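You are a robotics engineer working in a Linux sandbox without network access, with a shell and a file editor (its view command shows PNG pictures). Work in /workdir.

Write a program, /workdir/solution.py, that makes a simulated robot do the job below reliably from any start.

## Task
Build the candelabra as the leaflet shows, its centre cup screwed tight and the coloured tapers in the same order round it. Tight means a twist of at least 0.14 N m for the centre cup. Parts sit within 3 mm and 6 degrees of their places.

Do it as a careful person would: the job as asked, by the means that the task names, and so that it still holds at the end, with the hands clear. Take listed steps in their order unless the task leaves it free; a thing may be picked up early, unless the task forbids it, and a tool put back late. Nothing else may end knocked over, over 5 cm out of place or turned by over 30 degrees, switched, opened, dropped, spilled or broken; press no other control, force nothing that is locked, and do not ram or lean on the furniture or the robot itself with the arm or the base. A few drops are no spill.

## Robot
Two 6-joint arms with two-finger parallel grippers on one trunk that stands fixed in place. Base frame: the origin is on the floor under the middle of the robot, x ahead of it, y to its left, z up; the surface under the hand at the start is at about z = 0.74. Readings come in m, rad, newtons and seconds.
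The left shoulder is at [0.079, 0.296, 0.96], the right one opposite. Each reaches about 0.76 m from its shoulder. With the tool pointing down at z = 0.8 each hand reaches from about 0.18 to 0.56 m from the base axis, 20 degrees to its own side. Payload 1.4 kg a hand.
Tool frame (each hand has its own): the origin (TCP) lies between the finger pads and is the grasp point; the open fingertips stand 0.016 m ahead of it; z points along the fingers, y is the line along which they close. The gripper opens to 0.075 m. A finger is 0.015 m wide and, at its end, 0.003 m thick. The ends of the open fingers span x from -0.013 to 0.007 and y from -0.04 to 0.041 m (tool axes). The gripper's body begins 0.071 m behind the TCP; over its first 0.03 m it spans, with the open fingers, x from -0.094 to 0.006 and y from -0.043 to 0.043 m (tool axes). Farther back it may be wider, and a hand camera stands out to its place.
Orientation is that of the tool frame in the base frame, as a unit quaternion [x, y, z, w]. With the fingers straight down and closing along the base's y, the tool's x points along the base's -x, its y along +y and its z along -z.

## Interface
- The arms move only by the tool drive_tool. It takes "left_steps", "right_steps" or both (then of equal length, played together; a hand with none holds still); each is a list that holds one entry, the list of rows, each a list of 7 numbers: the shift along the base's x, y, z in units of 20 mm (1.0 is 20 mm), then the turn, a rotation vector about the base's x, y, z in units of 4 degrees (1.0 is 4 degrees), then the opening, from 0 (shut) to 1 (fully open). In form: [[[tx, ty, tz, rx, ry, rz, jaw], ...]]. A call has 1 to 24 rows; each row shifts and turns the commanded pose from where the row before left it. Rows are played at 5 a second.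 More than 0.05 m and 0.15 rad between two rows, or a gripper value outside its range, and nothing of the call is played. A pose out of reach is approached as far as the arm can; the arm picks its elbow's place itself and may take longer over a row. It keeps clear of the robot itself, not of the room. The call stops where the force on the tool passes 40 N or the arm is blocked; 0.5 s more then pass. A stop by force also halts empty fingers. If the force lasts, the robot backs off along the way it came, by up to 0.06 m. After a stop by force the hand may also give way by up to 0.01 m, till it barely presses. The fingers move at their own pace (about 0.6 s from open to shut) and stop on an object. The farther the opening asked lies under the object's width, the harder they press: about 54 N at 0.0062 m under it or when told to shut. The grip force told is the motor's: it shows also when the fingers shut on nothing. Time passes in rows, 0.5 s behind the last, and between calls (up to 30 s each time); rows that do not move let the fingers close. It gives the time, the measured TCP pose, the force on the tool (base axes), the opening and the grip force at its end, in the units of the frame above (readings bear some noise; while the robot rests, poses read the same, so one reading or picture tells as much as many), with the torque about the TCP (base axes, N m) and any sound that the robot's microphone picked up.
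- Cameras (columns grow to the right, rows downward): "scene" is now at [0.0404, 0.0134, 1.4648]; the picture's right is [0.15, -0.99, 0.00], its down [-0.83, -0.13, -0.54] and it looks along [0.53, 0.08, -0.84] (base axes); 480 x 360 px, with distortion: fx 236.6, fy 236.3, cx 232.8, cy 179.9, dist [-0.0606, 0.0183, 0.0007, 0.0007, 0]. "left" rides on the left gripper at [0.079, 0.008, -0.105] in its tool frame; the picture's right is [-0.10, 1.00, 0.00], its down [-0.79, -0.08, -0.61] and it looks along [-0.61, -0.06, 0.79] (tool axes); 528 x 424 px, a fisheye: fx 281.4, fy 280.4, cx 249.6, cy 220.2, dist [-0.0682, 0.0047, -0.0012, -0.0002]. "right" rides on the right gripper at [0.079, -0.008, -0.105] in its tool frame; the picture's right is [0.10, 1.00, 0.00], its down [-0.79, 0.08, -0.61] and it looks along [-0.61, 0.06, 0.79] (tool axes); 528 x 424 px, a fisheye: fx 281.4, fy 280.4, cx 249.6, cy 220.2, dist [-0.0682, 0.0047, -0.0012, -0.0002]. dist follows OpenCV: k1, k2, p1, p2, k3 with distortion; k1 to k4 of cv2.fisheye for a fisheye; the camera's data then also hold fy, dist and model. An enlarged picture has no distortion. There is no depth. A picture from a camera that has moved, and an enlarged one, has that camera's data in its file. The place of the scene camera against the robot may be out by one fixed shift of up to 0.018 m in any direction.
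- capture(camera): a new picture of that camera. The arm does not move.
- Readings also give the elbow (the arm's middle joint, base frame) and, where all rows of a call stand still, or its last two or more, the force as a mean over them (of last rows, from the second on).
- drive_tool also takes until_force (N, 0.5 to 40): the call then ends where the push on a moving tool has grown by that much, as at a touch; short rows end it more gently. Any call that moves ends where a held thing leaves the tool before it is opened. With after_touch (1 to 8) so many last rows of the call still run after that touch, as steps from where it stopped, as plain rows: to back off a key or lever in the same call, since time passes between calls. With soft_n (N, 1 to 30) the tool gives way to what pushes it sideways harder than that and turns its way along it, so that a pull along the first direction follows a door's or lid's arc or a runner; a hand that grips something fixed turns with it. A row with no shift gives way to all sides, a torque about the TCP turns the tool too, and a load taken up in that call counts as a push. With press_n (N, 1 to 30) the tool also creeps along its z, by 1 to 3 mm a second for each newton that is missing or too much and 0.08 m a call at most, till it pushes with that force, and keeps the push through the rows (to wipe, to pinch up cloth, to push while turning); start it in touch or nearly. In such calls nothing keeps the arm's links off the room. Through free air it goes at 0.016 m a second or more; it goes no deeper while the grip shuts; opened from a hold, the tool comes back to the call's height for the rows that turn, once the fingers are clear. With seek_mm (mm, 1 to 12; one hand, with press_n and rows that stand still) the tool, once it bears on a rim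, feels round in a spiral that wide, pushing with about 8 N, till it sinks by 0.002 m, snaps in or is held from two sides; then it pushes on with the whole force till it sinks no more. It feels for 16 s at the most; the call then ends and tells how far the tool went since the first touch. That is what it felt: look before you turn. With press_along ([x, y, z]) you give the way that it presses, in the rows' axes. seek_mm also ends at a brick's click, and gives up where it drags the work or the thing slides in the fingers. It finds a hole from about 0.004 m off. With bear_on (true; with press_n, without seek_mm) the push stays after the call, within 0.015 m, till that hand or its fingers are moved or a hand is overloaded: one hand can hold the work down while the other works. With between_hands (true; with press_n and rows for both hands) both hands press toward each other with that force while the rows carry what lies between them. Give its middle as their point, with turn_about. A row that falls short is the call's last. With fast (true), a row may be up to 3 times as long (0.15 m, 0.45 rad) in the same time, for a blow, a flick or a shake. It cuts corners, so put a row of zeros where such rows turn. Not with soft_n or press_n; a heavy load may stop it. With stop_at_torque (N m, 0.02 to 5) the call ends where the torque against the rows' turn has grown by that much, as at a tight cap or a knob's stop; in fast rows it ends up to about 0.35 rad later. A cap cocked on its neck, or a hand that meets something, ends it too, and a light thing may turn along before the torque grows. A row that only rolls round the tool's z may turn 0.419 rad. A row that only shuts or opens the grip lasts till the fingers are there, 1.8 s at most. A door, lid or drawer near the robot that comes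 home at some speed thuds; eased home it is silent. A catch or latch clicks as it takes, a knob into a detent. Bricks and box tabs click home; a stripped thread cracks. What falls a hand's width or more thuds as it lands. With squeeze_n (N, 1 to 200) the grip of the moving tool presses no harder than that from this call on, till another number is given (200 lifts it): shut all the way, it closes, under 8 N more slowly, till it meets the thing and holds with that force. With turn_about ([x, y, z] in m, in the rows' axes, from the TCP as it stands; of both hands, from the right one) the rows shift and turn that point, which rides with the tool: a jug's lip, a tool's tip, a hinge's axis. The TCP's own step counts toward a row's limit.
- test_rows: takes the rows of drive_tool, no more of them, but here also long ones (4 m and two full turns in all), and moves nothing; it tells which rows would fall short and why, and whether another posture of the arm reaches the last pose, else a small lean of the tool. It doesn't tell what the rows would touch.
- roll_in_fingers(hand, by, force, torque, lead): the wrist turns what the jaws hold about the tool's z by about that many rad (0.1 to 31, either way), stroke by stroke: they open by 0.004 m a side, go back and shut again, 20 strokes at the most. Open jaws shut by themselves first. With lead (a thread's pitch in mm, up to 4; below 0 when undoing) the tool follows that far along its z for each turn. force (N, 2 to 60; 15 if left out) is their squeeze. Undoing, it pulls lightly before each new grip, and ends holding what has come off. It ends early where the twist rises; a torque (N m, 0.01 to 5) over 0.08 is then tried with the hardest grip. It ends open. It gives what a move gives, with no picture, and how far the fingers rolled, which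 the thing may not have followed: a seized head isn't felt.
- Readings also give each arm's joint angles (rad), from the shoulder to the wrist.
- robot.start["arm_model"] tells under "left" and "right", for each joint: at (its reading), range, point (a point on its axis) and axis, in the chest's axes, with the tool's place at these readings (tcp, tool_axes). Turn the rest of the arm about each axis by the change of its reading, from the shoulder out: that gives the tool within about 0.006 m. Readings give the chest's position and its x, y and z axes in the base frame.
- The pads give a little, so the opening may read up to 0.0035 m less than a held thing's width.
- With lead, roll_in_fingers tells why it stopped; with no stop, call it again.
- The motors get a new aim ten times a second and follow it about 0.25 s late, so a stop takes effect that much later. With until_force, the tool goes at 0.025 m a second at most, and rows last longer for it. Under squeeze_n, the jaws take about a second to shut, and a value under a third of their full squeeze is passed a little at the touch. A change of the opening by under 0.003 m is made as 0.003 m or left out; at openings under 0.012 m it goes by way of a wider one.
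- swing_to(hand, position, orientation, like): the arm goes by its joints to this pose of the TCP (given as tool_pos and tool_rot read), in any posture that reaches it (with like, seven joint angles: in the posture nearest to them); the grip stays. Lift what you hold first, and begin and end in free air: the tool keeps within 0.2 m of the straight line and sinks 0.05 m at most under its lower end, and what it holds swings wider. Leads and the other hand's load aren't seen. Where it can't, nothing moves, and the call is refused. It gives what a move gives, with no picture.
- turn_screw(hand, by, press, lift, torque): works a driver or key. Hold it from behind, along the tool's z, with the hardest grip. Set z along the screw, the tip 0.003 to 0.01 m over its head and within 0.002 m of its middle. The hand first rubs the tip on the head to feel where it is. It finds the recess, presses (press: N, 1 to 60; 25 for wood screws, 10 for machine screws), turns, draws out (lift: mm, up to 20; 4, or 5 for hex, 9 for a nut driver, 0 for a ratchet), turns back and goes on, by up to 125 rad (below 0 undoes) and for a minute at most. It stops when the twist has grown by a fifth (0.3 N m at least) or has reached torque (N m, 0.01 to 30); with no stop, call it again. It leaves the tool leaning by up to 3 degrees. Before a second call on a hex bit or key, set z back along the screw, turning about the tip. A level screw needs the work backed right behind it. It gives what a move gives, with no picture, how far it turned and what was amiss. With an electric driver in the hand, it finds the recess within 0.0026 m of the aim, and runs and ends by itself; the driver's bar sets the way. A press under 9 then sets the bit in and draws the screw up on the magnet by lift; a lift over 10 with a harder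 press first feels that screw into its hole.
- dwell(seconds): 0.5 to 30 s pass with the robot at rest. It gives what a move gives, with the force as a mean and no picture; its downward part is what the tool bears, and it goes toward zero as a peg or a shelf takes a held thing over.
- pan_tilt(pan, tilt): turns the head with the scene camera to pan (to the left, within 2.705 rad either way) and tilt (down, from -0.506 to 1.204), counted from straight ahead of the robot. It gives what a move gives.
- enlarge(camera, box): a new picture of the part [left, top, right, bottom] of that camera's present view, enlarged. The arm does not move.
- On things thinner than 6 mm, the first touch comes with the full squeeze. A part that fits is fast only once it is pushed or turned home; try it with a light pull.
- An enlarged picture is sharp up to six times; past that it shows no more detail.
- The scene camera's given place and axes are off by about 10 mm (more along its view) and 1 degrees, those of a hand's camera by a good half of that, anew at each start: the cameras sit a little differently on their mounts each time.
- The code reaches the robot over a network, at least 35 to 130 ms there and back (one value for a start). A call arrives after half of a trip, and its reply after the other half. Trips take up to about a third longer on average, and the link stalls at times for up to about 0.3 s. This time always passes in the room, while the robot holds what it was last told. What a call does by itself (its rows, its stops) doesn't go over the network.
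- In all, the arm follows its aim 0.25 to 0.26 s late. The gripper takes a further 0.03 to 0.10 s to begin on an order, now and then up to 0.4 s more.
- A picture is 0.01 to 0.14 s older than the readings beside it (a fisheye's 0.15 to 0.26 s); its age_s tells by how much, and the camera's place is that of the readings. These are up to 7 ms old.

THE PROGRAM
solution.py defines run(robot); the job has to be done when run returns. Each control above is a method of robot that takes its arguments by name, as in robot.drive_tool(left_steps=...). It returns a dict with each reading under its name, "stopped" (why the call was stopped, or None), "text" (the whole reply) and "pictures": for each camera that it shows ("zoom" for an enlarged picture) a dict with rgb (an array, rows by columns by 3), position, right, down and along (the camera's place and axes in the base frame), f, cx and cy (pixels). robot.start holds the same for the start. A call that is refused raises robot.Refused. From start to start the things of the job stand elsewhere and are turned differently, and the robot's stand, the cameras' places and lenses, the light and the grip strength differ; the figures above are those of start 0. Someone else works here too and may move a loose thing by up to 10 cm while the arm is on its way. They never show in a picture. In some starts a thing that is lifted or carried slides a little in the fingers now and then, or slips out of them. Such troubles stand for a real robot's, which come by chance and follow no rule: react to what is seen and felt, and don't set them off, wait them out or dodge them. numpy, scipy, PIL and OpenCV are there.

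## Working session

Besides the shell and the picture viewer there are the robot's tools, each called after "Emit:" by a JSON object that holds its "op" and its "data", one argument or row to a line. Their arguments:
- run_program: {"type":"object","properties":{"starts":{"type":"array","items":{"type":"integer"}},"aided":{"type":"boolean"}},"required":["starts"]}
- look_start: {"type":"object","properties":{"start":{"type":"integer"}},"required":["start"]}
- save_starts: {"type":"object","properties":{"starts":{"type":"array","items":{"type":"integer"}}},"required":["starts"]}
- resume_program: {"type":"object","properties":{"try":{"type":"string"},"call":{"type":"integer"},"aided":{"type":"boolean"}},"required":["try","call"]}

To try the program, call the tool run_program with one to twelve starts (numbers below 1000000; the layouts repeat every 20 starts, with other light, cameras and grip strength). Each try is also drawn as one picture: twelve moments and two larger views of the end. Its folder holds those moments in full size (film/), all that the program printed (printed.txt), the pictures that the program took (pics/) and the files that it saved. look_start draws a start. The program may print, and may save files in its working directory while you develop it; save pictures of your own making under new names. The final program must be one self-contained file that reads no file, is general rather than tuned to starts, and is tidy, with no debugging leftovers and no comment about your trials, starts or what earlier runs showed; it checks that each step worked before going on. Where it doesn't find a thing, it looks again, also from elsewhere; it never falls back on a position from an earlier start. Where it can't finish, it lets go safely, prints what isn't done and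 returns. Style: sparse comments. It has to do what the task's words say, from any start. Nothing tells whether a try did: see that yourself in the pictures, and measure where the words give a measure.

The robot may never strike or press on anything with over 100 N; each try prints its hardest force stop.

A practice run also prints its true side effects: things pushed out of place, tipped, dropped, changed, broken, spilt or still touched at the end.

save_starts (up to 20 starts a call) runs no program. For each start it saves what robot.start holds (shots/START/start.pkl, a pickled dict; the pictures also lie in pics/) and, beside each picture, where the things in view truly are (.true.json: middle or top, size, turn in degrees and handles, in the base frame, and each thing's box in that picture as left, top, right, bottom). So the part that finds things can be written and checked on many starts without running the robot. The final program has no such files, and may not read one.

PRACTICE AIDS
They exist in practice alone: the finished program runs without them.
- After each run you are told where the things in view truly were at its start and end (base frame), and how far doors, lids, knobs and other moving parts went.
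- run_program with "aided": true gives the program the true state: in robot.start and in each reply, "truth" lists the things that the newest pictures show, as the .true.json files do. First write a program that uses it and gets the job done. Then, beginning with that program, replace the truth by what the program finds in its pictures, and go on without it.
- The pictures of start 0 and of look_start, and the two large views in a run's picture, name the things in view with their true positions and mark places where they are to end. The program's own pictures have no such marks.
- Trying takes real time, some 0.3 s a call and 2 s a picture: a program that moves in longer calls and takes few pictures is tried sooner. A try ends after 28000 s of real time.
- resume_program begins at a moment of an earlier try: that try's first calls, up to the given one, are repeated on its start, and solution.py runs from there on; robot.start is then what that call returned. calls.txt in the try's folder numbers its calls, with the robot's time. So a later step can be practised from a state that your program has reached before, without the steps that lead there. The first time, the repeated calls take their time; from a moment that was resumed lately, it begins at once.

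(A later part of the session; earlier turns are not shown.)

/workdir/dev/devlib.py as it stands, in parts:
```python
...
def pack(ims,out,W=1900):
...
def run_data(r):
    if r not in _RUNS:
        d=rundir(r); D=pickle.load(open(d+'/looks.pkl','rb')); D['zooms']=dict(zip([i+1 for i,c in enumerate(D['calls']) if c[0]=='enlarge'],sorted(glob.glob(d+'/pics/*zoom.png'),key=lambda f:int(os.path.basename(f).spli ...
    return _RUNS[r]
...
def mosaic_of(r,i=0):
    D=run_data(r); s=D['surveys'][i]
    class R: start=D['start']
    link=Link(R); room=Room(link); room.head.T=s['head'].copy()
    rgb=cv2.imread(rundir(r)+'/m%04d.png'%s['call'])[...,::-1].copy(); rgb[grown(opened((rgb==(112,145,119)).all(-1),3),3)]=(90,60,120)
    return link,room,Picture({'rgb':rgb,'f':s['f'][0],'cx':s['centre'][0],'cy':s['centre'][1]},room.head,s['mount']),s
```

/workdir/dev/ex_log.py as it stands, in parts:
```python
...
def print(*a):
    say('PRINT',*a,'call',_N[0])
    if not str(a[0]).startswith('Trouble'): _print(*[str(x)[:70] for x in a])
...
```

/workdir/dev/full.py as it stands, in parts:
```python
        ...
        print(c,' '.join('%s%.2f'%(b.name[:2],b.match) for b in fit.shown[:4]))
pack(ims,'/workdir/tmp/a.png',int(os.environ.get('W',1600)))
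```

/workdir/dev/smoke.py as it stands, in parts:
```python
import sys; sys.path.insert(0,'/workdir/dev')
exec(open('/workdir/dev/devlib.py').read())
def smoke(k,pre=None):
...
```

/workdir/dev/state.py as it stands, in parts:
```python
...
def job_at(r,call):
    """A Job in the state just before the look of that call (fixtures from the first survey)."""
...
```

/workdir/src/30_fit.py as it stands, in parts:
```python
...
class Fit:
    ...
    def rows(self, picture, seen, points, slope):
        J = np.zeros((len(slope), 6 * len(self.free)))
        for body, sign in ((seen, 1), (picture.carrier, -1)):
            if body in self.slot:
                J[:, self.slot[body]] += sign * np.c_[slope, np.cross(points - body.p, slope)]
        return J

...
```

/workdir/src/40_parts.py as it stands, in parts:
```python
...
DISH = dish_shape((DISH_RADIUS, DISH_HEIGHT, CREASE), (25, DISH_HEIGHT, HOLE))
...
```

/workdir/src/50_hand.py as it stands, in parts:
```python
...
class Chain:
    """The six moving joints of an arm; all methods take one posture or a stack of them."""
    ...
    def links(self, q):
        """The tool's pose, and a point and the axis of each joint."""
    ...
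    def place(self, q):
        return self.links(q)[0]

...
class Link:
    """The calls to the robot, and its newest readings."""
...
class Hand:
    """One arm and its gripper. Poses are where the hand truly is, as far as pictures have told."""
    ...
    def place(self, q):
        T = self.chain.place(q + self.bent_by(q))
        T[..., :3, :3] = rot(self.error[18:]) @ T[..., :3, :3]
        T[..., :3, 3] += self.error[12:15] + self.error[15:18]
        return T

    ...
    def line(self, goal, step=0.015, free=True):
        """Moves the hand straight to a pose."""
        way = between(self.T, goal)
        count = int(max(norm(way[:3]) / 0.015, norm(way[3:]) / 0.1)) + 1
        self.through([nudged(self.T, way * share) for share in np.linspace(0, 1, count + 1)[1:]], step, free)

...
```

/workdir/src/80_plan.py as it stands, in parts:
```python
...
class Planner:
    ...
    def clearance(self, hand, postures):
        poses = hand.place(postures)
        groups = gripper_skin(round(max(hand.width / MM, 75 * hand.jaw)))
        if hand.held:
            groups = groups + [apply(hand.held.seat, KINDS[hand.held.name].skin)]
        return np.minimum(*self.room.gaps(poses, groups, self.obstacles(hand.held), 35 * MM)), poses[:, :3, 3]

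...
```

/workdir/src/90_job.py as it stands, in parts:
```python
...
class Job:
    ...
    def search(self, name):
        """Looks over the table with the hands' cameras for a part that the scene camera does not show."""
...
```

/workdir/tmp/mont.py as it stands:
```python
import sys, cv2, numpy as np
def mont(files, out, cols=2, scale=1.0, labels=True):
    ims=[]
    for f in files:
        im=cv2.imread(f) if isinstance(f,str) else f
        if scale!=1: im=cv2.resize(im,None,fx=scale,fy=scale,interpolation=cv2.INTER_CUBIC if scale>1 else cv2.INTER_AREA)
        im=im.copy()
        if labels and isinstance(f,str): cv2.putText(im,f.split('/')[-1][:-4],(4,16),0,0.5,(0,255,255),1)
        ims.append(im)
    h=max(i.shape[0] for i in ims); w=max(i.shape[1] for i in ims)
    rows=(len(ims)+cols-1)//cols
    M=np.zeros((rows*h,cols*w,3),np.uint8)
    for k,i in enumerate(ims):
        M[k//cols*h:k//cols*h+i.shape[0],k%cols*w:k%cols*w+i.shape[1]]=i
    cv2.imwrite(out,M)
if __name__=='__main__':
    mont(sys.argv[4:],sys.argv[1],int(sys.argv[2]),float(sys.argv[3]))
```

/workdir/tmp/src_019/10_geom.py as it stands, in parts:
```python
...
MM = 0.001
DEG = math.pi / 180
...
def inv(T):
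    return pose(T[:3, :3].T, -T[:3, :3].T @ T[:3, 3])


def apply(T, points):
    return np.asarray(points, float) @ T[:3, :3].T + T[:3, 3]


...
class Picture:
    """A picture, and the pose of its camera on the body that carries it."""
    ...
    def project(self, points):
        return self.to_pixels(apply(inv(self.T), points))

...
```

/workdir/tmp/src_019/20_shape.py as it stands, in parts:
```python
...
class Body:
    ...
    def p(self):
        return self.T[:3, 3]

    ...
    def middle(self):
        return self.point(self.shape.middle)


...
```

```bash
cd /workdir; ls runs | grep -E "^02"; for r in runs/023_*; do echo $r; grep -E "INVERT|DISHES|PRINT|sound|Trace|SURVEY|stopped|LOST" $r/log.txt | sed 's/np.float64//g' | cut -c1-330; done; cat runs/023_start5/log.txt | cut -c1-200 | tail -40
```

```text
023_start1047
023_start42
023_start43
023_start5
runs/023_start1047
SURVEY call 15 found 19 members 0 foot [0.499 0.120 0.740] 50  5s ['yellow', 'orange', 'pink', 'blue', 'teal']
INVERT 0.6779535293689336 [ 0.30449058 -0.39645136  0.80386006]
SURVEY call 36 found 19 members 0 foot [0.499 0.120 0.740] 50  5s ['yellow', 'orange', 'pink', 'blue', 'teal']
DISHES [(True, '[0.273 -0.440 0.752]', (0.6)), (False, '[0.348 -0.177 0.747]', (0.69)), (True, '[0.340 -0.079 0.759]', (0.76)), (False, '[0.431 -0.212 0.748]', (0.69)), (False, '[0.478 -0.090 0.747]', (0.63)), (False, '[0.552 -0.338 0.748]', (0.54))]
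INVERT 0.4335675513310201 [0.35639415 0.57665933 0.80403368]
SURVEY call 59 found 19 members 0 foot [0.499 0.120 0.740] 50  5s ['yellow', 'orange', 'pink', 'blue', 'teal']
DISHES [(True, '[0.273 -0.440 0.752]', (0.59)), (True, '[0.325 0.597 0.752]', (0.65)), (False, '[0.348 -0.177 0.747]', (0.69)), (True, '[0.340 -0.079 0.759]', (0.77)), (False, '[0.431 -0.212 0.748]', (0.69)), (False, '[0.552 -0.338 0.748]', (0.54))]
INVERT 0.403153190646287 [ 0.32018958 -0.52091455  0.80417285]
SURVEY call 80 found 19 members 0 foot [0.499 0.120 0.740] 50  5s ['yellow', 'orange', 'pink', 'blue', 'teal']
DISHES [(True, '[0.293 -0.537 0.752]', (0.62)), (True, '[0.274 -0.440 0.752]', (0.59)), (True, '[0.325 0.597 0.752]', (0.65)), (False, '[0.348 -0.177 0.747]', (0.68)), (True, '[0.340 -0.079 0.759]', (0.77)), (False, '[0.552 -0.338 0.748]', (0.55))]
SURVEY call 100 found 19 members 0 foot [0.499 0.120 0.740] 50  5s ['yellow', 'orange', 'pink', 'blue', 'teal']
DISHES [(True, '[0.274 -0.440 0.752]', (0.6)), (False, '[0.337 -0.535 0.740]', (0.67)), (True, '[0.324 0.597 0.752]', (0.65)), (False, '[0.348 -0.177 0.747]', (0.69)), (True, '[0.340 -0.079 0.759]', (0.76)), (False, '[0.552 -0.338 0.748]', (0.54))]
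PRINT Trouble the right arm was stopped: out of reach call 102
SURVEY call 109 found 19 members 0 foot [0.499 0.120 0.740] 50  6s ['yellow', 'orange', 'pink', 'blue', 'teal']
DISHES [(True, '[0.274 -0.440 0.752]', (0.61)), (False, '[0.337 -0.535 0.740]', (0.67)), (True, '[0.324 0.597 0.752]', (0.65)), (False, '[0.348 -0.177 0.747]', (0.69)), (True, '[0.340 -0.079 0.759]', (0.77)), (False, '[0.552 -0.338 0.748]', (0.55))]
PRINT Trouble no hand can take the dish call 109
SURVEY call 115 found 19 members 0 foot [0.499 0.120 0.740] 50  5s ['yellow', 'orange', 'pink', 'blue', 'teal']
DISHES [(True, '[0.274 -0.440 0.752]', (0.6)), (False, '[0.337 -0.535 0.740]', (0.67)), (True, '[0.324 0.597 0.752]', (0.64)), (False, '[0.349 -0.177 0.747]', (0.69)), (True, '[0.340 -0.079 0.759]', (0.77)), (False, '[0.552 -0.338 0.748]', (0.55))]
runs/023_start42
SURVEY call 15 found 19 members 0 foot [0.499 0.062 0.740] -26  6s ['yellow', 'orange', 'pink', 'blue', 'teal']
INVERT 0.3371635170796425 [ 0.43003284 -0.3718543   0.80413804]
SURVEY call 35 found 19 members 0 foot [0.499 0.062 0.740] -27  6s ['yellow', 'orange', 'pink', 'blue', 'teal']
DISHES [(True, '[0.409 -0.403 0.752]', (0.74)), (False, '[0.382 -0.231 0.747]', (0.71)), (False, '[0.401 -0.106 0.747]', (0.69)), (False, '[0.478 -0.288 0.747]', (0.72)), (False, '[0.479 -0.203 0.747]', (0.69)), (False, '[0.480 -0.118 0.747]', (0.7))]
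INVERT 0.2224815930151157 [0.35768242 0.65424887 0.80386006]
SURVEY call 57 found 19 members 0 foot [0.500 0.062 0.740] -26  6s ['yellow', 'orange', 'pink', 'blue', 'teal']
DISHES [(True, '[0.327 0.680 0.752]', (0.67)), (True, '[0.410 -0.404 0.752]', (0.73)), (False, '[0.401 -0.106 0.747]', (0.69)), (False, '[0.478 -0.288 0.747]', (0.72)), (False, '[0.479 -0.203 0.747]', (0.7)), (False, '[0.480 -0.118 0.747]', (0.7))]
INVERT 0.33349405180766767 [ 0.43742373 -0.50723919  0.80403368]
SURVEY call 79 found 19 members 0 foot [0.499 0.062 0.740] -27  6s ['yellow', 'orange', 'pink', 'blue', 'teal']
DISHES [(True, '[0.327 0.681 0.752]', (0.68)), (True, '[0.396 -0.551 0.752]', (0.7)), (True, '[0.409 -0.403 0.752]', (0.72)), (False, '[0.401 -0.106 0.747]', (0.69)), (False, '[0.479 -0.203 0.747]', (0.7)), (False, '[0.480 -0.118 0.747]', (0.7))]
LOOK #83 LOST dish moved [0.0 0.0 0.0] [0.0 0.0 0.0] di0.31/151 bo0.00/0 ar0.00/0 fo0.00/0 pi0.00/0 0.6s
PRINT Trouble the dish is not where it was expected call 83
SURVEY call 90 found 19 members 0 foot [0.500 0.062 0.740] -26  7s ['yellow', 'orange', 'pink', 'blue', 'teal']
DISHES [(True, '[0.396 -0.552 0.752]', (0.7)), (True, '[0.409 -0.403 0.752]', (0.72)), (True, '[0.399 0.642 0.752]', (0.68)), (False, '[0.401 -0.106 0.747]', (0.69)), (False, '[0.479 -0.203 0.747]', (0.7)), (False, '[0.480 -0.118 0.747]', (0.7))]
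SURVEY call 113 found 19 members 0 foot [0.500 0.062 0.740] -26  6s ['yellow', 'orange', 'pink', 'blue', 'teal']
DISHES [(True, '[0.409 -0.403 0.752]', (0.71)), (True, '[0.400 0.642 0.752]', (0.67)), (False, '[0.461 -0.500 0.740]', (0.7)), (False, '[0.401 -0.106 0.747]', (0.7)), (False, '[0.479 -0.203 0.747]', (0.7)), (False, '[0.480 -0.118 0.747]', (0.7))]
PRINT Trouble no hand can take the dish call 113
SURVEY call 119 found 19 members 0 foot [0.499 0.062 0.740] -27  6s ['yellow', 'orange', 'pink', 'blue', 'teal']
DISHES [(True, '[0.409 -0.403 0.752]', (0.72)), (True, '[0.400 0.642 0.752]', (0.67)), (False, '[0.461 -0.499 0.740]', (0.69)), (False, '[0.401 -0.106 0.747]', (0.7)), (False, '[0.479 -0.203 0.747]', (0.7)), (False, '[0.480 -0.118 0.747]', (0.71))]
runs/023_start43
SURVEY call 15 found 19 members 0 foot [0.523 0.082 0.740] 45  6s ['yellow', 'orange', 'pink', 'blue', 'teal']
INVERT 0.43150016981107786 [ 0.36799632 -0.47067188  0.80417285]
SURVEY call 36 found 19 members 0 foot [0.524 0.082 0.740] 45  6s ['yellow', 'orange', 'pink', 'blue', 'teal']
DISHES [(True, '[0.330 -0.510 0.752]', (0.59)), (False, '[0.336 -0.345 0.748]', (0.71)), (False, '[0.342 -0.260 0.747]', (0.69)), (True, '[0.344 -0.133 0.759]', (0.76)), (False, '[0.443 -0.396 0.746]', (0.66)), (False, '[0.433 -0.181 0.747]', (0.68))]
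INVERT 0.3417686582975144 [0.31220998 0.4714331  0.80413804]
SURVEY call 58 found 19 members 0 foot [0.524 0.082 0.740] 116  6s ['yellow', 'orange', 'pink', 'blue', 'teal']
DISHES [(True, '[0.330 -0.510 0.752]', (0.59)), (True, '[0.302 0.495 0.752]', (0.65)), (False, '[0.336 -0.345 0.748]', (0.71)), (False, '[0.342 -0.261 0.748]', (0.69)), (True, '[0.344 -0.133 0.759]', (0.76)), (False, '[0.443 -0.396 0.746]', (0.66))]
INVERT 0.13231341942372216 [ 0.35869746 -0.34371382  0.81203368]
SURVEY call 81 found 19 members 0 foot [0.524 0.082 0.740] 117  6s ['yellow', 'orange', 'pink', 'blue', 'teal']
DISHES [(True, '[0.354 -0.317 0.761]', (0.78)), (True, '[0.330 -0.510 0.752]', (0.61)), (True, '[0.302 0.495 0.752]', (0.64)), (False, '[0.344 -0.134 0.748]', (0.64)), (False, '[0.344 -0.263 0.748]', (0.66)), (False, '[0.443 -0.396 0.746]', (0.66))]
PRINT Trouble no hand can take the dish call 81
SURVEY call 87 found 19 members 0 foot [0.524 0.083 0.740] 117  6s ['yellow', 'orange', 'pink', 'blue', 'teal']
DISHES [(True, '[0.354 -0.317 0.761]', (0.78)), (True, '[0.330 -0.510 0.752]', (0.61)), (True, '[0.302 0.495 0.752]', (0.64)), (True, '[0.344 -0.133 0.759]', (0.77)), (False, '[0.343 -0.263 0.748]', (0.66)), (False, '[0.443 -0.396 0.746]', (0.66))]
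SURVEY call 107 found 19 members 0 foot [0.524 0.082 0.740] 117  6s ['yellow', 'orange', 'pink', 'blue', 'teal']
DISHES [(True, '[0.330 -0.510 0.752]', (0.59)), (False, '[0.388 -0.513 0.740]', (0.69)), (True, '[0.302 0.495 0.752]', (0.65)), (False, '[0.344 -0.263 0.747]', (0.68)), (False, '[0.345 -0.134 0.748]', (0.64)), (False, '[0.444 -0.396 0.746]', (0.66))]
PRINT Trouble no hand can take the dish call 107
SURVEY call 113 found 19 members 0 foot [0.524 0.083 0.740] 117  6s ['yellow', 'orange', 'pink', 'blue', 'teal']
DISHES [(True, '[0.330 -0.509 0.752]', (0.6)), (True, '[0.302 0.495 0.752]', (0.64)), (False, '[0.388 -0.513 0.740]', (0.67)), (False, '[0.344 -0.263 0.747]', (0.69)), (True, '[0.344 -0.133 0.759]', (0.76)), (False, '[0.444 -0.396 0.746]', (0.65))]
runs/023_start5
SURVEY call 15 found 19 members 0 foot [0.463 0.163 0.740] 2  5s ['yellow', 'orange', 'pink', 'blue', 'teal']
INVERT 0.4266958079419411 [0.32849371 0.2134285  0.80413804]
SURVEY call 38 found 19 members 0 foot [0.464 0.164 0.740] 2  6s ['yellow', 'orange', 'pink', 'blue', 'teal']
DISHES [(False, '[0.350 -0.186 0.748]', (0.69)), (False, '[0.338 -0.072 0.748]', (0.69)), (True, '[0.325 0.249 0.752]', (0.71)), (False, '[0.434 -0.100 0.747]', (0.68)), (False, '[0.433 -0.016 0.747]', (0.67)), (False, '[0.443 -0.229 0.746]', (0.63))]
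INVERT 0.6480473374837995 [ 0.321613   -0.32953212  0.80403368]
SURVEY call 58 found 19 members 0 foot [0.464 0.164 0.740] 2  6s ['yellow', 'orange', 'pink', 'blue', 'teal']
DISHES [(True, '[0.317 -0.360 0.752]', (0.6)), (False, '[0.350 -0.187 0.748]', (0.7)), (False, '[0.337 -0.072 0.748]', (0.7)), (True, '[0.324 0.249 0.752]', (0.71)), (False, '[0.433 -0.101 0.747]', (0.69)), (False, '[0.432 -0.016 0.747]', (0.67))]
INVERT 0 None
SURVEY call 64 found 19 members 0 foot [0.463 0.164 0.740] 2  5s ['yellow', 'orange', 'pink', 'blue', 'teal']
DISHES [(True, '[0.317 -0.361 0.752]', (0.6)), (False, '[0.349 -0.187 0.748]', (0.69)), (False, '[0.337 -0.072 0.748]', (0.69)), (True, '[0.324 0.249 0.752]', (0.7)), (False, '[0.433 -0.101 0.747]', (0.68)), (False, '[0.432 -0.016 0.747]', (0.67))]
PRINT Trouble the right arm was stopped: out of reach call 76
SURVEY call 83 found 19 members 0 foot [0.464 0.164 0.740] 2  6s ['yellow', 'orange', 'pink', 'blue', 'teal']
DISHES [(True, '[0.171 -0.515 0.998]', (0.6)), (False, '[0.350 -0.187 0.748]', (0.69)), (False, '[0.337 -0.073 0.748]', (0.68)), (True, '[0.324 0.249 0.752]', (0.71)), (False, '[0.433 -0.101 0.747]', (0.69)), (False, '[0.432 -0.016 0.747]', (0.67))]
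PRINT Trouble no hand can take the dish call 83
SURVEY call 89 found 19 members 0 foot [0.464 0.163 0.740] 2  5s ['yellow', 'orange', 'pink', 'blue', 'teal']
DISHES [(True, '[0.171 -0.515 0.998]', (0.6)), (False, '[0.350 -0.187 0.748]', (0.7)), (False, '[0.337 -0.073 0.748]', (0.69)), (True, '[0.324 0.248 0.752]', (0.71)), (False, '[0.433 -0.101 0.747]', (0.69)), (False, '[0.432 -0.016 0.747]', (0.67))]
PRINT Trouble no hand can take the dish call 89
SURVEY call 95 found 19 members 0 foot [0.464 0.163 0.740] 2  6s ['yellow', 'orange', 'pink', 'blue', 'teal']
DISHES [(True, '[0.171 -0.515 0.998]', (0.6)), (False, '[0.349 -0.187 0.748]', (0.7)), (False, '[0.337 -0.073 0.748]', (0.69)), (True, '[0.324 0.249 0.752]', (0.7)), (False, '[0.433 -0.101 0.747]', (0.68)), (False, '[0.432 -0.016 0.747]', (0.68))]
   #48 drive_tool t=78.7 r n=7 F=[-0.6 1.2 1.1] w=53.5  
   #49 drive_tool t=79.5 r n=1 F=[0.5 0.5 -0.3] w=53.5  
   #50 drive_tool t=80.5 r n=1 F=[-0.6 0.5 0.2] w=73.3  
   #51 drive_tool t=82.0 r n=5 F=[0.6 0.8 0.4] w=73.3  
   route 1 nodes
   #52 drive_tool t=85.7 r n=15 F=[-0.5 -0.9 -2.0] w=73.3  
SURVEY call 58 found 19 members 0 foot [0.464 0.164 0.740] 2  6s ['yellow', 'orange', 'pink', 'blue', 'teal']
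DISHES [(True, '[0.317 -0.360 0.752]', np.float64(0.6)), (False, '[0.350 -0.187 0.748]', np.float64(0.7)), (False, '[0.337 -0.072 0.748]', np.float64(0.7)), (True, '[0.324 0.249 0.752]', np.float64(0.
INVERT 0 None
SURVEY call 64 found 19 members 0 foot [0.463 0.164 0.740] 2  5s ['yellow', 'orange', 'pink', 'blue', 'teal']
DISHES [(True, '[0.317 -0.361 0.752]', np.float64(0.6)), (False, '[0.349 -0.187 0.748]', np.float64(0.69)), (False, '[0.337 -0.072 0.748]', np.float64(0.69)), (True, '[0.324 0.249 0.752]', np.float64(
>> take dish   call 64
   route 1 nodes
   #65 drive_tool t=105.9 r n=19 F=[-0.9 -0.1 -0.2] w=73.3  
LOOK #66 ok dish moved [19.6 -6.7 -7.5] [1.3 5.0 -2.4] di0.53/166 bo0.83/363 di0.84/164 or0.84/128 di0.84/190 0.9s
   #67 drive_tool t=108.2 r n=4 F=[-0.6 -0.2 1.3] w=73.3  
LOOK #68 ok dish moved [1.3 1.9 -1.2] [-0.5 0.4 0.8] di0.60/164 bo0.82/337 di0.78/64 or0.84/119 di0.78/165 0.6s
   #69 drive_tool t=110.2 r n=4 F=[-1.5 -2.0 3.8] w=73.3  
   #70 drive_tool t=111.2 r n=2 F=[-3.9 -5.6 7.4] w=73.3  
   #71 drive_tool t=112.3 r n=3 F=[-3.6 -4.8 9.1] w=73.3  
   #72 drive_tool t=113.3 r n=2 F=[-5.9 -4.3 10.2] w=73.3  
   #73 drive_tool t=115.0 r n=1 F=[-0.8 -0.5 2.4] w=55.1  
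   #74 drive_tool t=116.8 r n=6 F=[-0.4 0.5 -0.2] w=55.1  
>> lay_down  call 74
   route 2 nodes
   #75 drive_tool t=119.3 r n=24 F=[-0.1 1.3 -0.4] w=55.1  ["right hand out of reach, approached as far as the arm can: row 7 (row 7: the arm would meet the robot's body; short by 0.005 m and 0.105 ra
>> ease_off call 75
   #76 swing_to t=120.0 r n=0 F=[-0.1 -0.3 -1.1] w=55.1  
PRINT Trouble the right arm was stopped: out of reach call 76
   route 1 nodes
   #77 drive_tool t=123.8 r n=15 F=[0.1 0.5 -1.4] w=55.1  
SURVEY call 83 found 19 members 0 foot [0.464 0.164 0.740] 2  6s ['yellow', 'orange', 'pink', 'blue', 'teal']
DISHES [(True, '[0.171 -0.515 0.998]', np.float64(0.6)), (False, '[0.350 -0.187 0.748]', np.float64(0.69)), (False, '[0.337 -0.073 0.748]', np.float64(0.68)), (True, '[0.324 0.249 0.752]', np.float64(
PRINT Trouble no hand can take the dish call 83
SURVEY call 89 found 19 members 0 foot [0.464 0.163 0.740] 2  5s ['yellow', 'orange', 'pink', 'blue', 'teal']
DISHES [(True, '[0.171 -0.515 0.998]', np.float64(0.6)), (False, '[0.350 -0.187 0.748]', np.float64(0.7)), (False, '[0.337 -0.073 0.748]', np.float64(0.69)), (True, '[0.324 0.248 0.752]', np.float64(0
PRINT Trouble no hand can take the dish call 89
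SURVEY call 95 found 19 members 0 foot [0.464 0.163 0.740] 2  6s ['yellow', 'orange', 'pink', 'blue', 'teal']
DISHES [(True, '[0.171 -0.515 0.998]', np.float64(0.6)), (False, '[0.349 -0.187 0.748]', np.float64(0.7)), (False, '[0.337 -0.073 0.748]', np.float64(0.69)), (True, '[0.324 0.249 0.752]', np.float64(0
real 293.1013422012329
```

View /workdir/runs/023_start5/film.png

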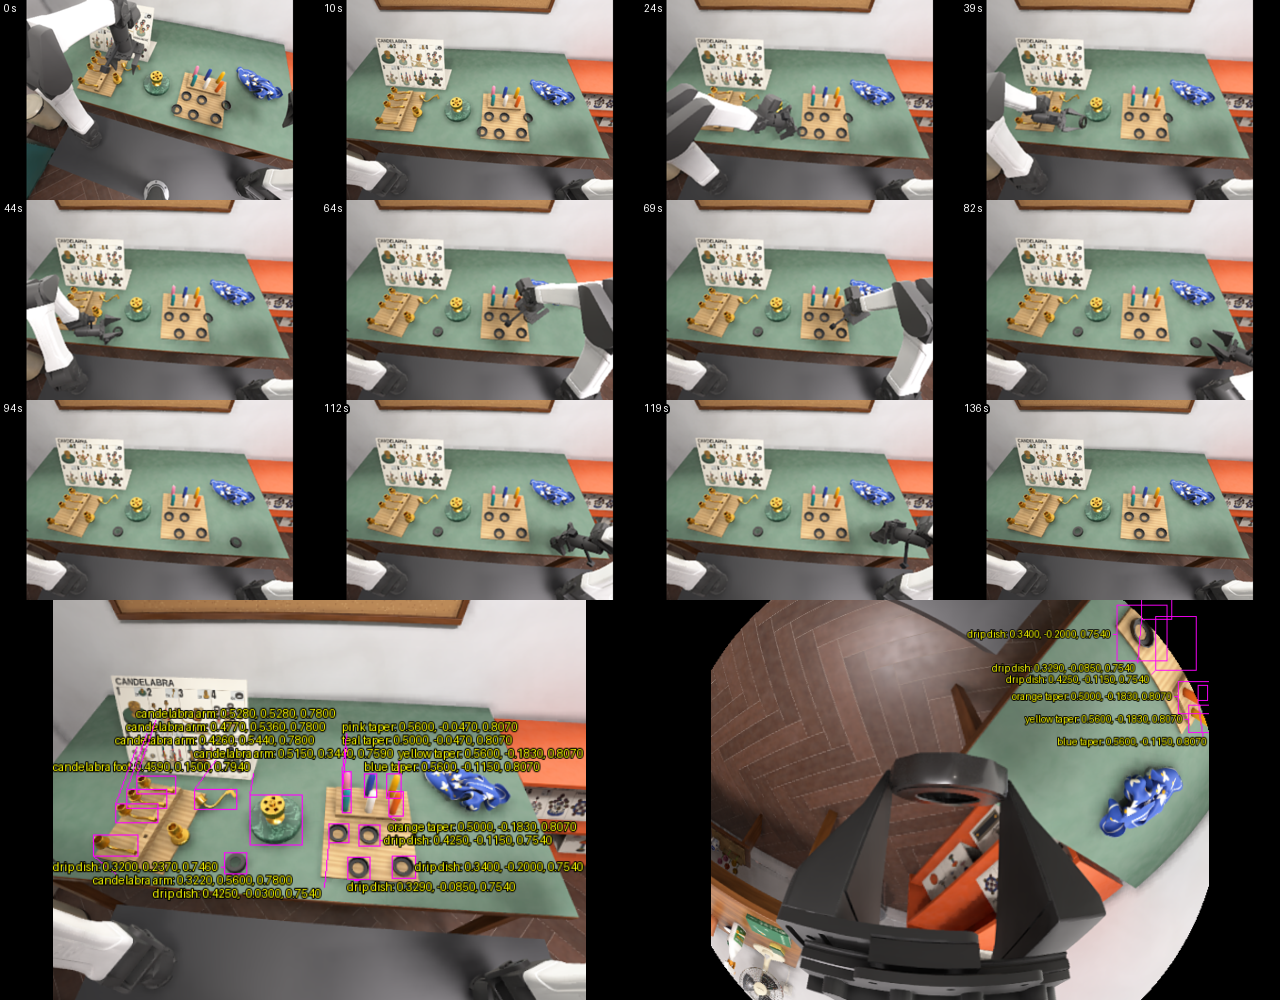

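```bash
cd /workdir && sed -n 1,200p runs/023_start5/log.txt | awk '/call 15/,/call 38/' | cut -c1-170 | head -40; cat > tmp/t_d.py <<'E'
exec(open('/workdir/dev/devlib.py').read())
ims=[]
for r,i in (('023_start42',3),('023_start43',3),('023_start43',4),('023_start1047',3),('023_start5',2)):
    link,room,pic,s=mosaic_of(r,i)
    room.head.T=run_data(r)['surveys'][i+1]['head']
    for n,T,on in s['found']:
        if n=='dish':
            x,y=pic.project(apply(T,DISH.middle)).astype(int); im=np.pad(pic.rgb,((50,50),(50,50),(0,0)))[y:y+100,x:x+100,::-1]
            im=cv2.resize(im,None,fx=2,fy=2,interpolation=cv2.INTER_CUBIC); cv2.putText(im,'U' if T[2,2]<0 else '',(4,20),0,.7,(0,0,255),2); ims.append(im)
pack(ims,'/workdir/tmp/a.png',1200)
E
python3 tmp/t_d.py
```

```text
SURVEY call 15 found 19 members 0 foot [0.463 0.163 0.740] 2  5s ['yellow', 'orange', 'pink', 'blue', 'teal']
INVERT 0.4266958079419411 [0.32849371 0.2134285  0.80413804]
>> take dish   call 15
   route 2 nodes
   #16 drive_tool t=23.6 l n=23 F=[-0.7 0.3 0.4] w=74.9  
LOOK #17 ok dish moved [-2.0 -13.1 7.7] [3.9 0.5 -0.0] di0.74/185 bo0.78/261 di0.81/167 di0.75/161 di0.83/164 0.6s
   #18 drive_tool t=25.8 l n=5 F=[-0.8 1.0 1.0] w=74.9  
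LOOK #19 ok dish moved [-1.4 1.8 -1.2] [-0.2 0.6 0.3] di0.79/178 bo0.74/150 di0.82/165 di0.76/48 di0.84/110 0.3s
   #20 drive_tool t=27.6 l n=4 F=[-0.3 0.2 -0.3] w=74.9  
   #21 drive_tool t=28.5 l n=2 F=[0.7 0.0 0.9] w=74.9  
   #22 drive_tool t=30.5 l n=1 F=[-0.6 -0.4 0.6] w=54.1  
   #23 drive_tool t=32.2 l n=6 F=[-0.2 0.5 -1.0] w=54.1  
>> lay_down  call 23
   route 3 nodes
   #24 drive_tool t=38.6 l n=24 F=[-1.1 -1.0 0.9] w=54.1  
   #25 drive_tool t=40.1 l n=5 F=[-0.1 0.5 0.1] w=54.1  
LOOK #26 ok dish moved [-0.4 -0.2 -0.1] [0.1 -0.3 -0.1] held [-0.4 -0.2 -0.1] [0.1 -0.3 -0.1] di0.70/155 fo0.65/198 bo0.00/0 bo0.75/87 ar0.00/0 0.2s
   #27 drive_tool t=42.5 l n=8 F=[-1.1 1.0 7.2] w=54.1  
   #28 drive_tool t=43.4 l n=1 F=[-0.7 -0.4 1.7] w=54.1  
   #29 drive_tool t=44.3 l n=1 F=[0.4 -1.2 1.3] w=73.3  
   #30 drive_tool t=45.5 l n=3 F=[0.9 -1.9 0.9] w=73.3  
   #31 drive_tool t=47.1 l n=5 F=[0.3 -2.2 1.3] w=73.3  
   route 2 nodes
   #32 drive_tool t=50.8 l n=14 F=[0.6 -0.4 -0.6] w=73.3  
SURVEY call 38 found 19 members 0 foot [0.464 0.164 0.740] 2  6s ['yellow', 'orange', 'pink', 'blue', 'teal']
```

View /workdir/tmp/a.png

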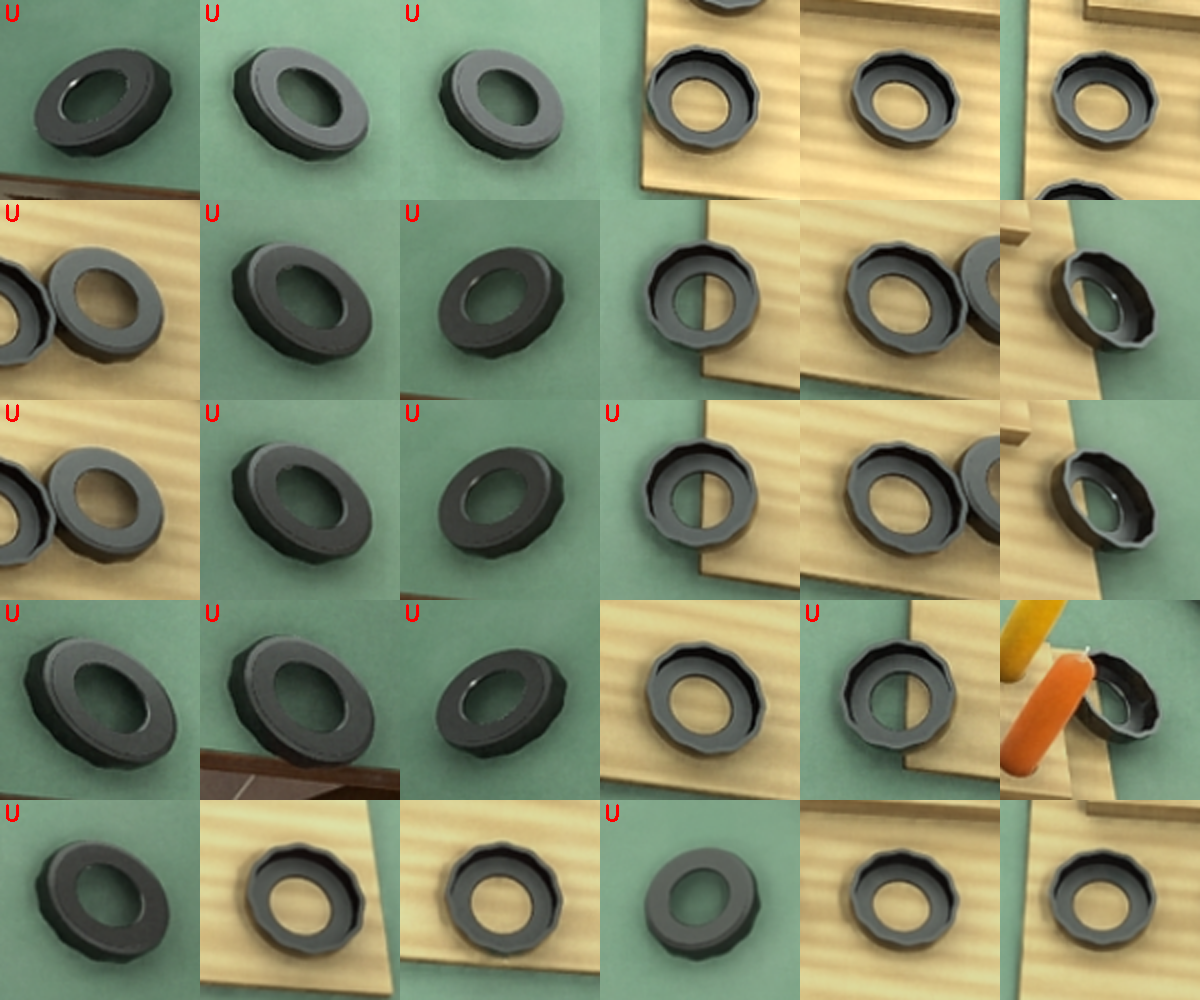

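```bash
cd /workdir && ls runs/023_start5/film; python3 - <<'E'
import cv2,glob,numpy as np
f=sorted(glob.glob('/workdir/runs/023_start5/film/*'))
ims=[cv2.imread(x) for x in f[3:5]]; print([i.shape for i in ims])
out=[]
for im in ims:
    h,w=im.shape[:2]; out.append(cv2.resize(im[int(h*.25):int(h*.95),:int(w*.55)],(790,750),interpolation=cv2.INTER_CUBIC))
cv2.imwrite('/workdir/tmp/a.png',np.hstack(out))
E
cat > tmp/t_e.py <<'E'
exec(open('/workdir/dev/state.py').read())
job,rec=job_at('023_start5',26)
h=job.workers[0].hand
D=run_data('023_start5')
for s in D['sends']:
    if 24<=s['call']<=32:
        q=s['q1']; T=h.place(q); _,pts,ax=h.chain.links(q); print(s['call'],(q/DEG).round(),T[:3,3],T[:3,2],T[:3,0],job.planner.clearance(h,q[None])[0], pts[2:].round(3).tolist())
print(apply(inv(h.chain.tool),h.chain.points), apply(inv(h.chain.tool),h.chain.wrist))
for b in job.room.parts+job.room.boards:
    if b.name in('arm','centre cup','board'): print(b.name,b.p,b.middle())
E
python3 tmp/t_e.py
```

```text
00_0s.png
01_10s.png
02_24s.png
03_39s.png
04_44s.png
05_64s.png
06_69s.png
07_82s.png
08_94s.png
09_112s.png
10_119s.png
11_136s.png
[(400, 640, 3), (400, 640, 3)]
24 [-19.  38. 139.  16.  22.  76.] [0.323  0.2266 0.829 ] [ 0.2476 -0.8881 -0.3873] [ 0.1096 -0.3715  0.922 ] [0.0273] [[0.233, 0.361, 1.167], [0.302, 0.385, 0.925], [0.322, 0.393, 0.844], [0.294, 0.348, 0.841]]
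27 [-22.  47. 135.  16.  19.  72.] [0.3273 0.2377 0.8101] [ 0.2787 -0.9029 -0.3272] [ 0.1156 -0.3067  0.9448] [0.0036] [[0.257, 0.379, 1.14], [0.306, 0.399, 0.894], [0.32, 0.404, 0.811], [0.294, 0.358, 0.813]]
28 [-22.  47. 135.  17.  18.  72.] [0.3273 0.238  0.8108] [ 0.2798 -0.9038 -0.3237] [ 0.1144 -0.3034  0.946 ] [0.004] [[0.257, 0.38, 1.14], [0.306, 0.399, 0.894], [0.319, 0.405, 0.811], [0.294, 0.358, 0.813]]
29 [-22.  47. 135.  17.  18.  72.] [0.328  0.2382 0.8115] [ 0.2818 -0.9043 -0.3207] [ 0.108  -0.3023  0.9471] [0.0047] [[0.257, 0.38, 1.14], [0.307, 0.4, 0.894], [0.32, 0.405, 0.811], [0.295, 0.359, 0.813]]
30 [-26.  48. 131.  30.  19.  60.] [0.325  0.2548 0.8191] [ 0.2842 -0.9061 -0.3133] [ 0.0808 -0.3029  0.9496] [0.0115] [[0.254, 0.393, 1.138], [0.315, 0.423, 0.895], [0.315, 0.423, 0.811], [0.293, 0.376, 0.82]]
31 [-37.  49. 121.  57.  27.  39.] [0.3118 0.3071 0.8413] [ 0.2828 -0.9043 -0.3198] [ 0.0855 -0.3084  0.9474] [0.0228] [[0.234, 0.432, 1.134], [0.316, 0.493, 0.903], [0.294, 0.477, 0.824], [0.282, 0.428, 0.842]]
32 [-62.   4.  97.  81.  88.   1.] [0.1625 0.517  0.9978] [ 0.0002 -0.0206 -0.9998] [-0.4245 -0.9052  0.0185] [0.035] [[0.078, 0.333, 1.224], [0.197, 0.555, 1.237], [0.214, 0.587, 1.161], [0.196, 0.551, 1.128]]
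[[ 0.221  -0.      0.1246]
 [ 0.201  -0.      0.0837]
 [ 0.201  -0.0001 -0.1803]
 [-0.0439 -0.0001 -0.2403]
 [-0.0835 -0.     -0.1663]
 [-0.0439 -0.0001 -0.131 ]] [-0.0439 -0.0001 -0.1663]
arm [0.335  0.4724 0.7699] [0.3335 0.524  0.7802]
arm [0.4381 0.4752 0.7698] [0.4365 0.5266 0.7812]
arm [0.4902 0.4769 0.7698] [0.4885 0.5283 0.7811]
arm [0.5421 0.4785 0.7698] [0.5401 0.5298 0.7813]
centre cup [0.4171 0.3893 0.7482] [0.4173 0.3892 0.7782]
arm [0.5401 0.3004 0.7647] [0.526  0.3511 0.7625]
board [0.4388 0.4967 0.74  ] [0.4388 0.4967 0.7549]
board [ 0.4515 -0.1006  0.74  ] [ 0.4516 -0.1006  0.7516]
```

View /workdir/tmp/a.png

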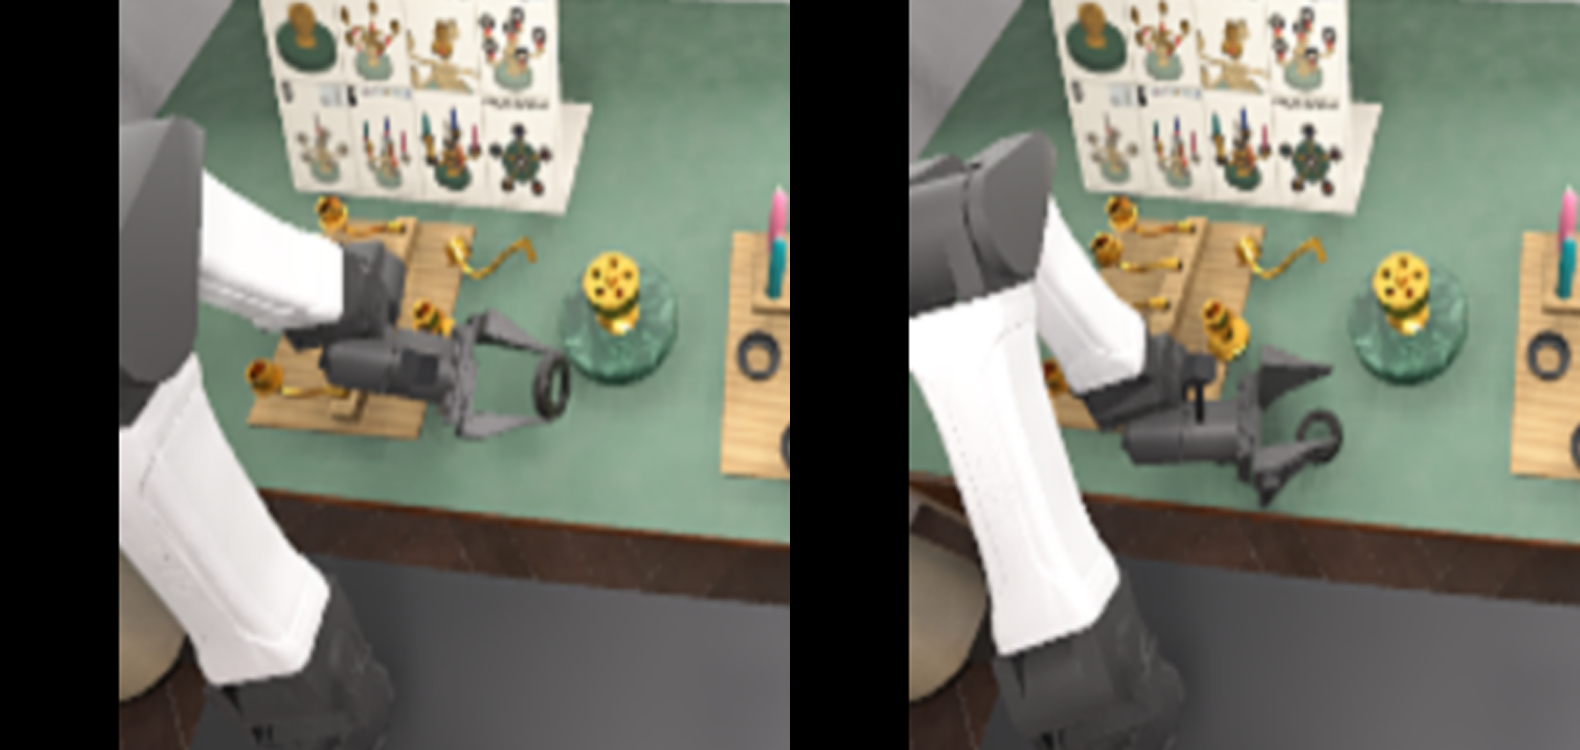

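```bash
cd /workdir && grep -c "meet the robot" runs/01[4-9]*/log.txt runs/023*/log.txt | grep -v ":0"; cat > tmp/t_e.py <<'E'
exec(open('/workdir/dev/state.py').read())
import re
for f in sorted(glob.glob('/workdir/runs/01[4-9]*/log.txt')+glob.glob('/workdir/runs/023*/log.txt')):
    r=f.split('/')[-2]
    for l in open(f):
        if 'meet the robot' in l:
            n=int(re.search(r'#(\d+)',l).group(1)); D=run_data(r)
            s=[x for x in D['sends'] if x['call']<=n][-1]
            class R: start=D['start']
            h=Hand(Link(R),s['side']); rows=[int(x) for x in re.findall(r'row (\d+):',l)]
            print(r,n,s['side'],re.sub(r'\s+',' ',l[l.index('['+'"'):] if '["' in l else l)[55:330])
            for k in rows[:1]+rows[-1:]:
                q=s['aims'][min((n-s['call'])*24+k-1,len(s['aims'])-1)]; T,p,_=h.chain.links(q); print('   ',k,(q/DEG).round(),T[:3,3].round(3),T[:3,2].round(2),'j3,j4,j5',p[2:5].round(2).tolist())
print(h.chain.low/DEG,h.chain.high/DEG)
E
python3 tmp/t_e.py
```

```text
runs/016_start29/log.txt:2
runs/016_start33/log.txt:2
runs/018_start48/log.txt:1
runs/023_start1047/log.txt:1
runs/023_start5/log.txt:1
016_start29 351 left can: row 1 (row 1: the arm would meet the robot's body; short by 0.005 m and 0.017 rad)"] 
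    1 [ 17.  11. 148.   2.  89.  16.] [0.296 0.213 0.771] [ 0.3  -0.11 -0.95] j3,j4,j5 [[0.13, 0.28, 1.22], [0.26, 0.24, 1.01], [0.32, 0.22, 0.95]]
    1 [ 17.  11. 148.   2.  89.  16.] [0.296 0.213 0.771] [ 0.3  -0.11 -0.95] j3,j4,j5 [[0.13, 0.28, 1.22], [0.26, 0.24, 1.01], [0.32, 0.22, 0.95]]
016_start29 352 left can: row 1 (row 1: the arm would meet the robot's body; short by 0.003 m and 0.017 rad)"] 
    1 [ 17.  11. 148.   2.  89.  16.] [0.295 0.213 0.771] [ 0.3  -0.11 -0.95] j3,j4,j5 [[0.13, 0.28, 1.22], [0.26, 0.24, 1.01], [0.32, 0.22, 0.95]]
    1 [ 17.  11. 148.   2.  89.  16.] [0.295 0.213 0.771] [ 0.3  -0.11 -0.95] j3,j4,j5 [[0.13, 0.28, 1.22], [0.26, 0.24, 1.01], [0.32, 0.22, 0.95]]
016_start33 394 left can: row 3 (row 3: the arm would meet the robot's body; short by 0.007 m and 0.0 rad)"] 
    3 [ 66.  58.  61.  44. 112.  61.] [ 0.308 -0.178  0.795] [ 0.46 -0.09 -0.88] j3,j4,j5 [[0.16, 0.08, 1.1], [0.26, -0.14, 1.03], [0.29, -0.2, 0.97]]
    3 [ 66.  58.  61.  44. 112.  61.] [ 0.308 -0.178  0.795] [ 0.46 -0.09 -0.88] j3,j4,j5 [[0.16, 0.08, 1.1], [0.26, -0.14, 1.03], [0.29, -0.2, 0.97]]
016_start33 396 left can: row 1 (row 1: the arm would meet the robot's body; short by 0.01 m and 0.0 rad)"] 
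    1 [ 65.  58.  61.  44. 112.  61.] [ 0.31  -0.178  0.793] [ 0.46 -0.08 -0.88] j3,j4,j5 [[0.16, 0.08, 1.1], [0.26, -0.14, 1.03], [0.29, -0.2, 0.97]]
    1 [ 65.  58.  61.  44. 112.  61.] [ 0.31  -0.178  0.793] [ 0.46 -0.08 -0.88] j3,j4,j5 [[0.16, 0.08, 1.1], [0.26, -0.14, 1.03], [0.29, -0.2, 0.97]]
018_start48 31 left can: row 12 (row 12: the arm would meet the robot's body; short by 0.009 m and 0.105 rad)"] 
    12 [-79.  17. 146.  27.  50.  67.] [0.229 0.454 0.826] [ 0.61 -0.24 -0.76] j3,j4,j5 [[0.08, 0.4, 1.21], [0.1, 0.52, 1.0], [0.11, 0.55, 0.92]]
    12 [-79.  17. 146.  27.  50.  67.] [0.229 0.454 0.826] [ 0.61 -0.24 -0.76] j3,j4,j5 [[0.08, 0.4, 1.21], [0.1, 0.52, 1.0], [0.11, 0.55, 0.92]]
023_start1047 101 right  can: row 12 (row 12: the arm would meet the robot's body; short by 0.009 m and 0.07 rad)"] 
    12 [-65. -11. 165.   4.  51. -56.] [ 0.21  -0.44   0.804] [ 0.69  0.01 -0.72] j3,j4,j5 [[0.05, -0.27, 1.22], [0.11, -0.42, 1.02], [0.14, -0.48, 0.97]]
    12 [-65. -11. 165.   4.  51. -56.] [ 0.21  -0.44   0.804] [ 0.69  0.01 -0.72] j3,j4,j5 [[0.05, -0.27, 1.22], [0.11, -0.42, 1.02], [0.14, -0.48, 0.97]]
023_start5 75 right  can: row 7 (row 7: the arm would meet the robot's body; short by 0.005 m and 0.105 rad)"] 
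    7 [-40.  13. 144.  14.  42. -40.] [ 0.305 -0.368  0.809] [ 0.56  0.5  -0.65] j3,j4,j5 [[0.12, -0.35, 1.22], [0.24, -0.45, 1.02], [0.28, -0.48, 0.95]]
    7 [-40.  13. 144.  14.  42. -40.] [ 0.305 -0.368  0.809] [ 0.56  0.5  -0.65] j3,j4,j5 [[0.12, -0.35, 1.22], [0.24, -0.45, 1.02], [0.28, -0.48, 0.95]]
[-148.0002  -88.        2.0002  -88.        2.0002 -118.0001] [173.     118.0001 175.0002  88.     178.0002 118.0001]
```

```bash
cd /workdir && cat > tmp/t_e.py <<'E'
exec(open('/workdir/dev/state.py').read())
ims=[]
for r,fr in (('023_start5',(2,3,4,5,7,9)),):
    job,rec=job_at(r,60); D=run_data(r)
    for k in fr:
        f=sorted(glob.glob(f'/workdir/runs/{r}/film/*'))[k]; t=float(f.split('_')[-1][:-5])
        c=min((c for c in D['calls'] if c[0]=='drive_tool'),key=lambda c:abs(c[2]['t']-t)); side='left' if 'left_steps' in c[1] else 'right'
        h=[w.hand for w in job.workers if w.hand.side==side][0]; q=np.array(c[2][side+'_joint angles'])[h.chain.moving]
        d=[x[2]['pictures']['scene'] for x in D['calls'] if x[0]=='capture'][0]
        pic=Picture({**d,'rgb':np.zeros((360,480,3),np.uint8)},job.room.head,np.eye(4))
        im=cv2.resize(cv2.imread(f)[:,53:587],(1920,1440),interpolation=cv2.INTER_CUBIC)
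        W=h.place(np.where(np.arange(6)<4,q,Chain.REST)); T=h.place(q)
        for X,(lo,hi),col in ((W,((-135,-40,-275),(-10,40,-135)),(0,0,255)),(T,((-94,-45,-101),(6,45,-71)),(0,255,255)),(T,((-80,-34,-200),(-10,34,-101)),(255,255,0)),(T,((62,-25,-125),(97,25,-88)),(255,0,255))):
            C=np.array(list(itertools.product(*zip(lo,hi))))*MM; p=(pic.project(apply(X,C))+.5)*4
            for i in range(8):
                for b in (1,2,4):
                    if not i&b: cv2.line(im,tuple(p[i].astype(int)),tuple(p[i|b].astype(int)),col,1,cv2.LINE_AA)
        x,y=((pic.project(apply(T,np.array([-.04,0,-.14])))+.5)*4).astype(int)
        ims.append(np.pad(im,((260,260),(260,260),(0,0)))[y:y+520,x:x+520]); print(t,c[2]['t'],(q/DEG).round())
pack(ims,'/workdir/tmp/a.png',1560)
E
python3 tmp/t_e.py
```

```text
24.0 23.6 [ 31.  13. 141. -10.  61. -34.]
39.0 38.6 [-14.  23. 135.  32.  27.  58.]
44.0 44.3 [-22.  47. 135.  17.  18.  72.]
64.0 63.6 [ 22.  19. 121.  24. 118.  76.]
82.0 82.0 [-65.  50. 116.  66.  39.  29.]
112.0 112.3 [-40.  17. 151.   2.  49. -81.]
```

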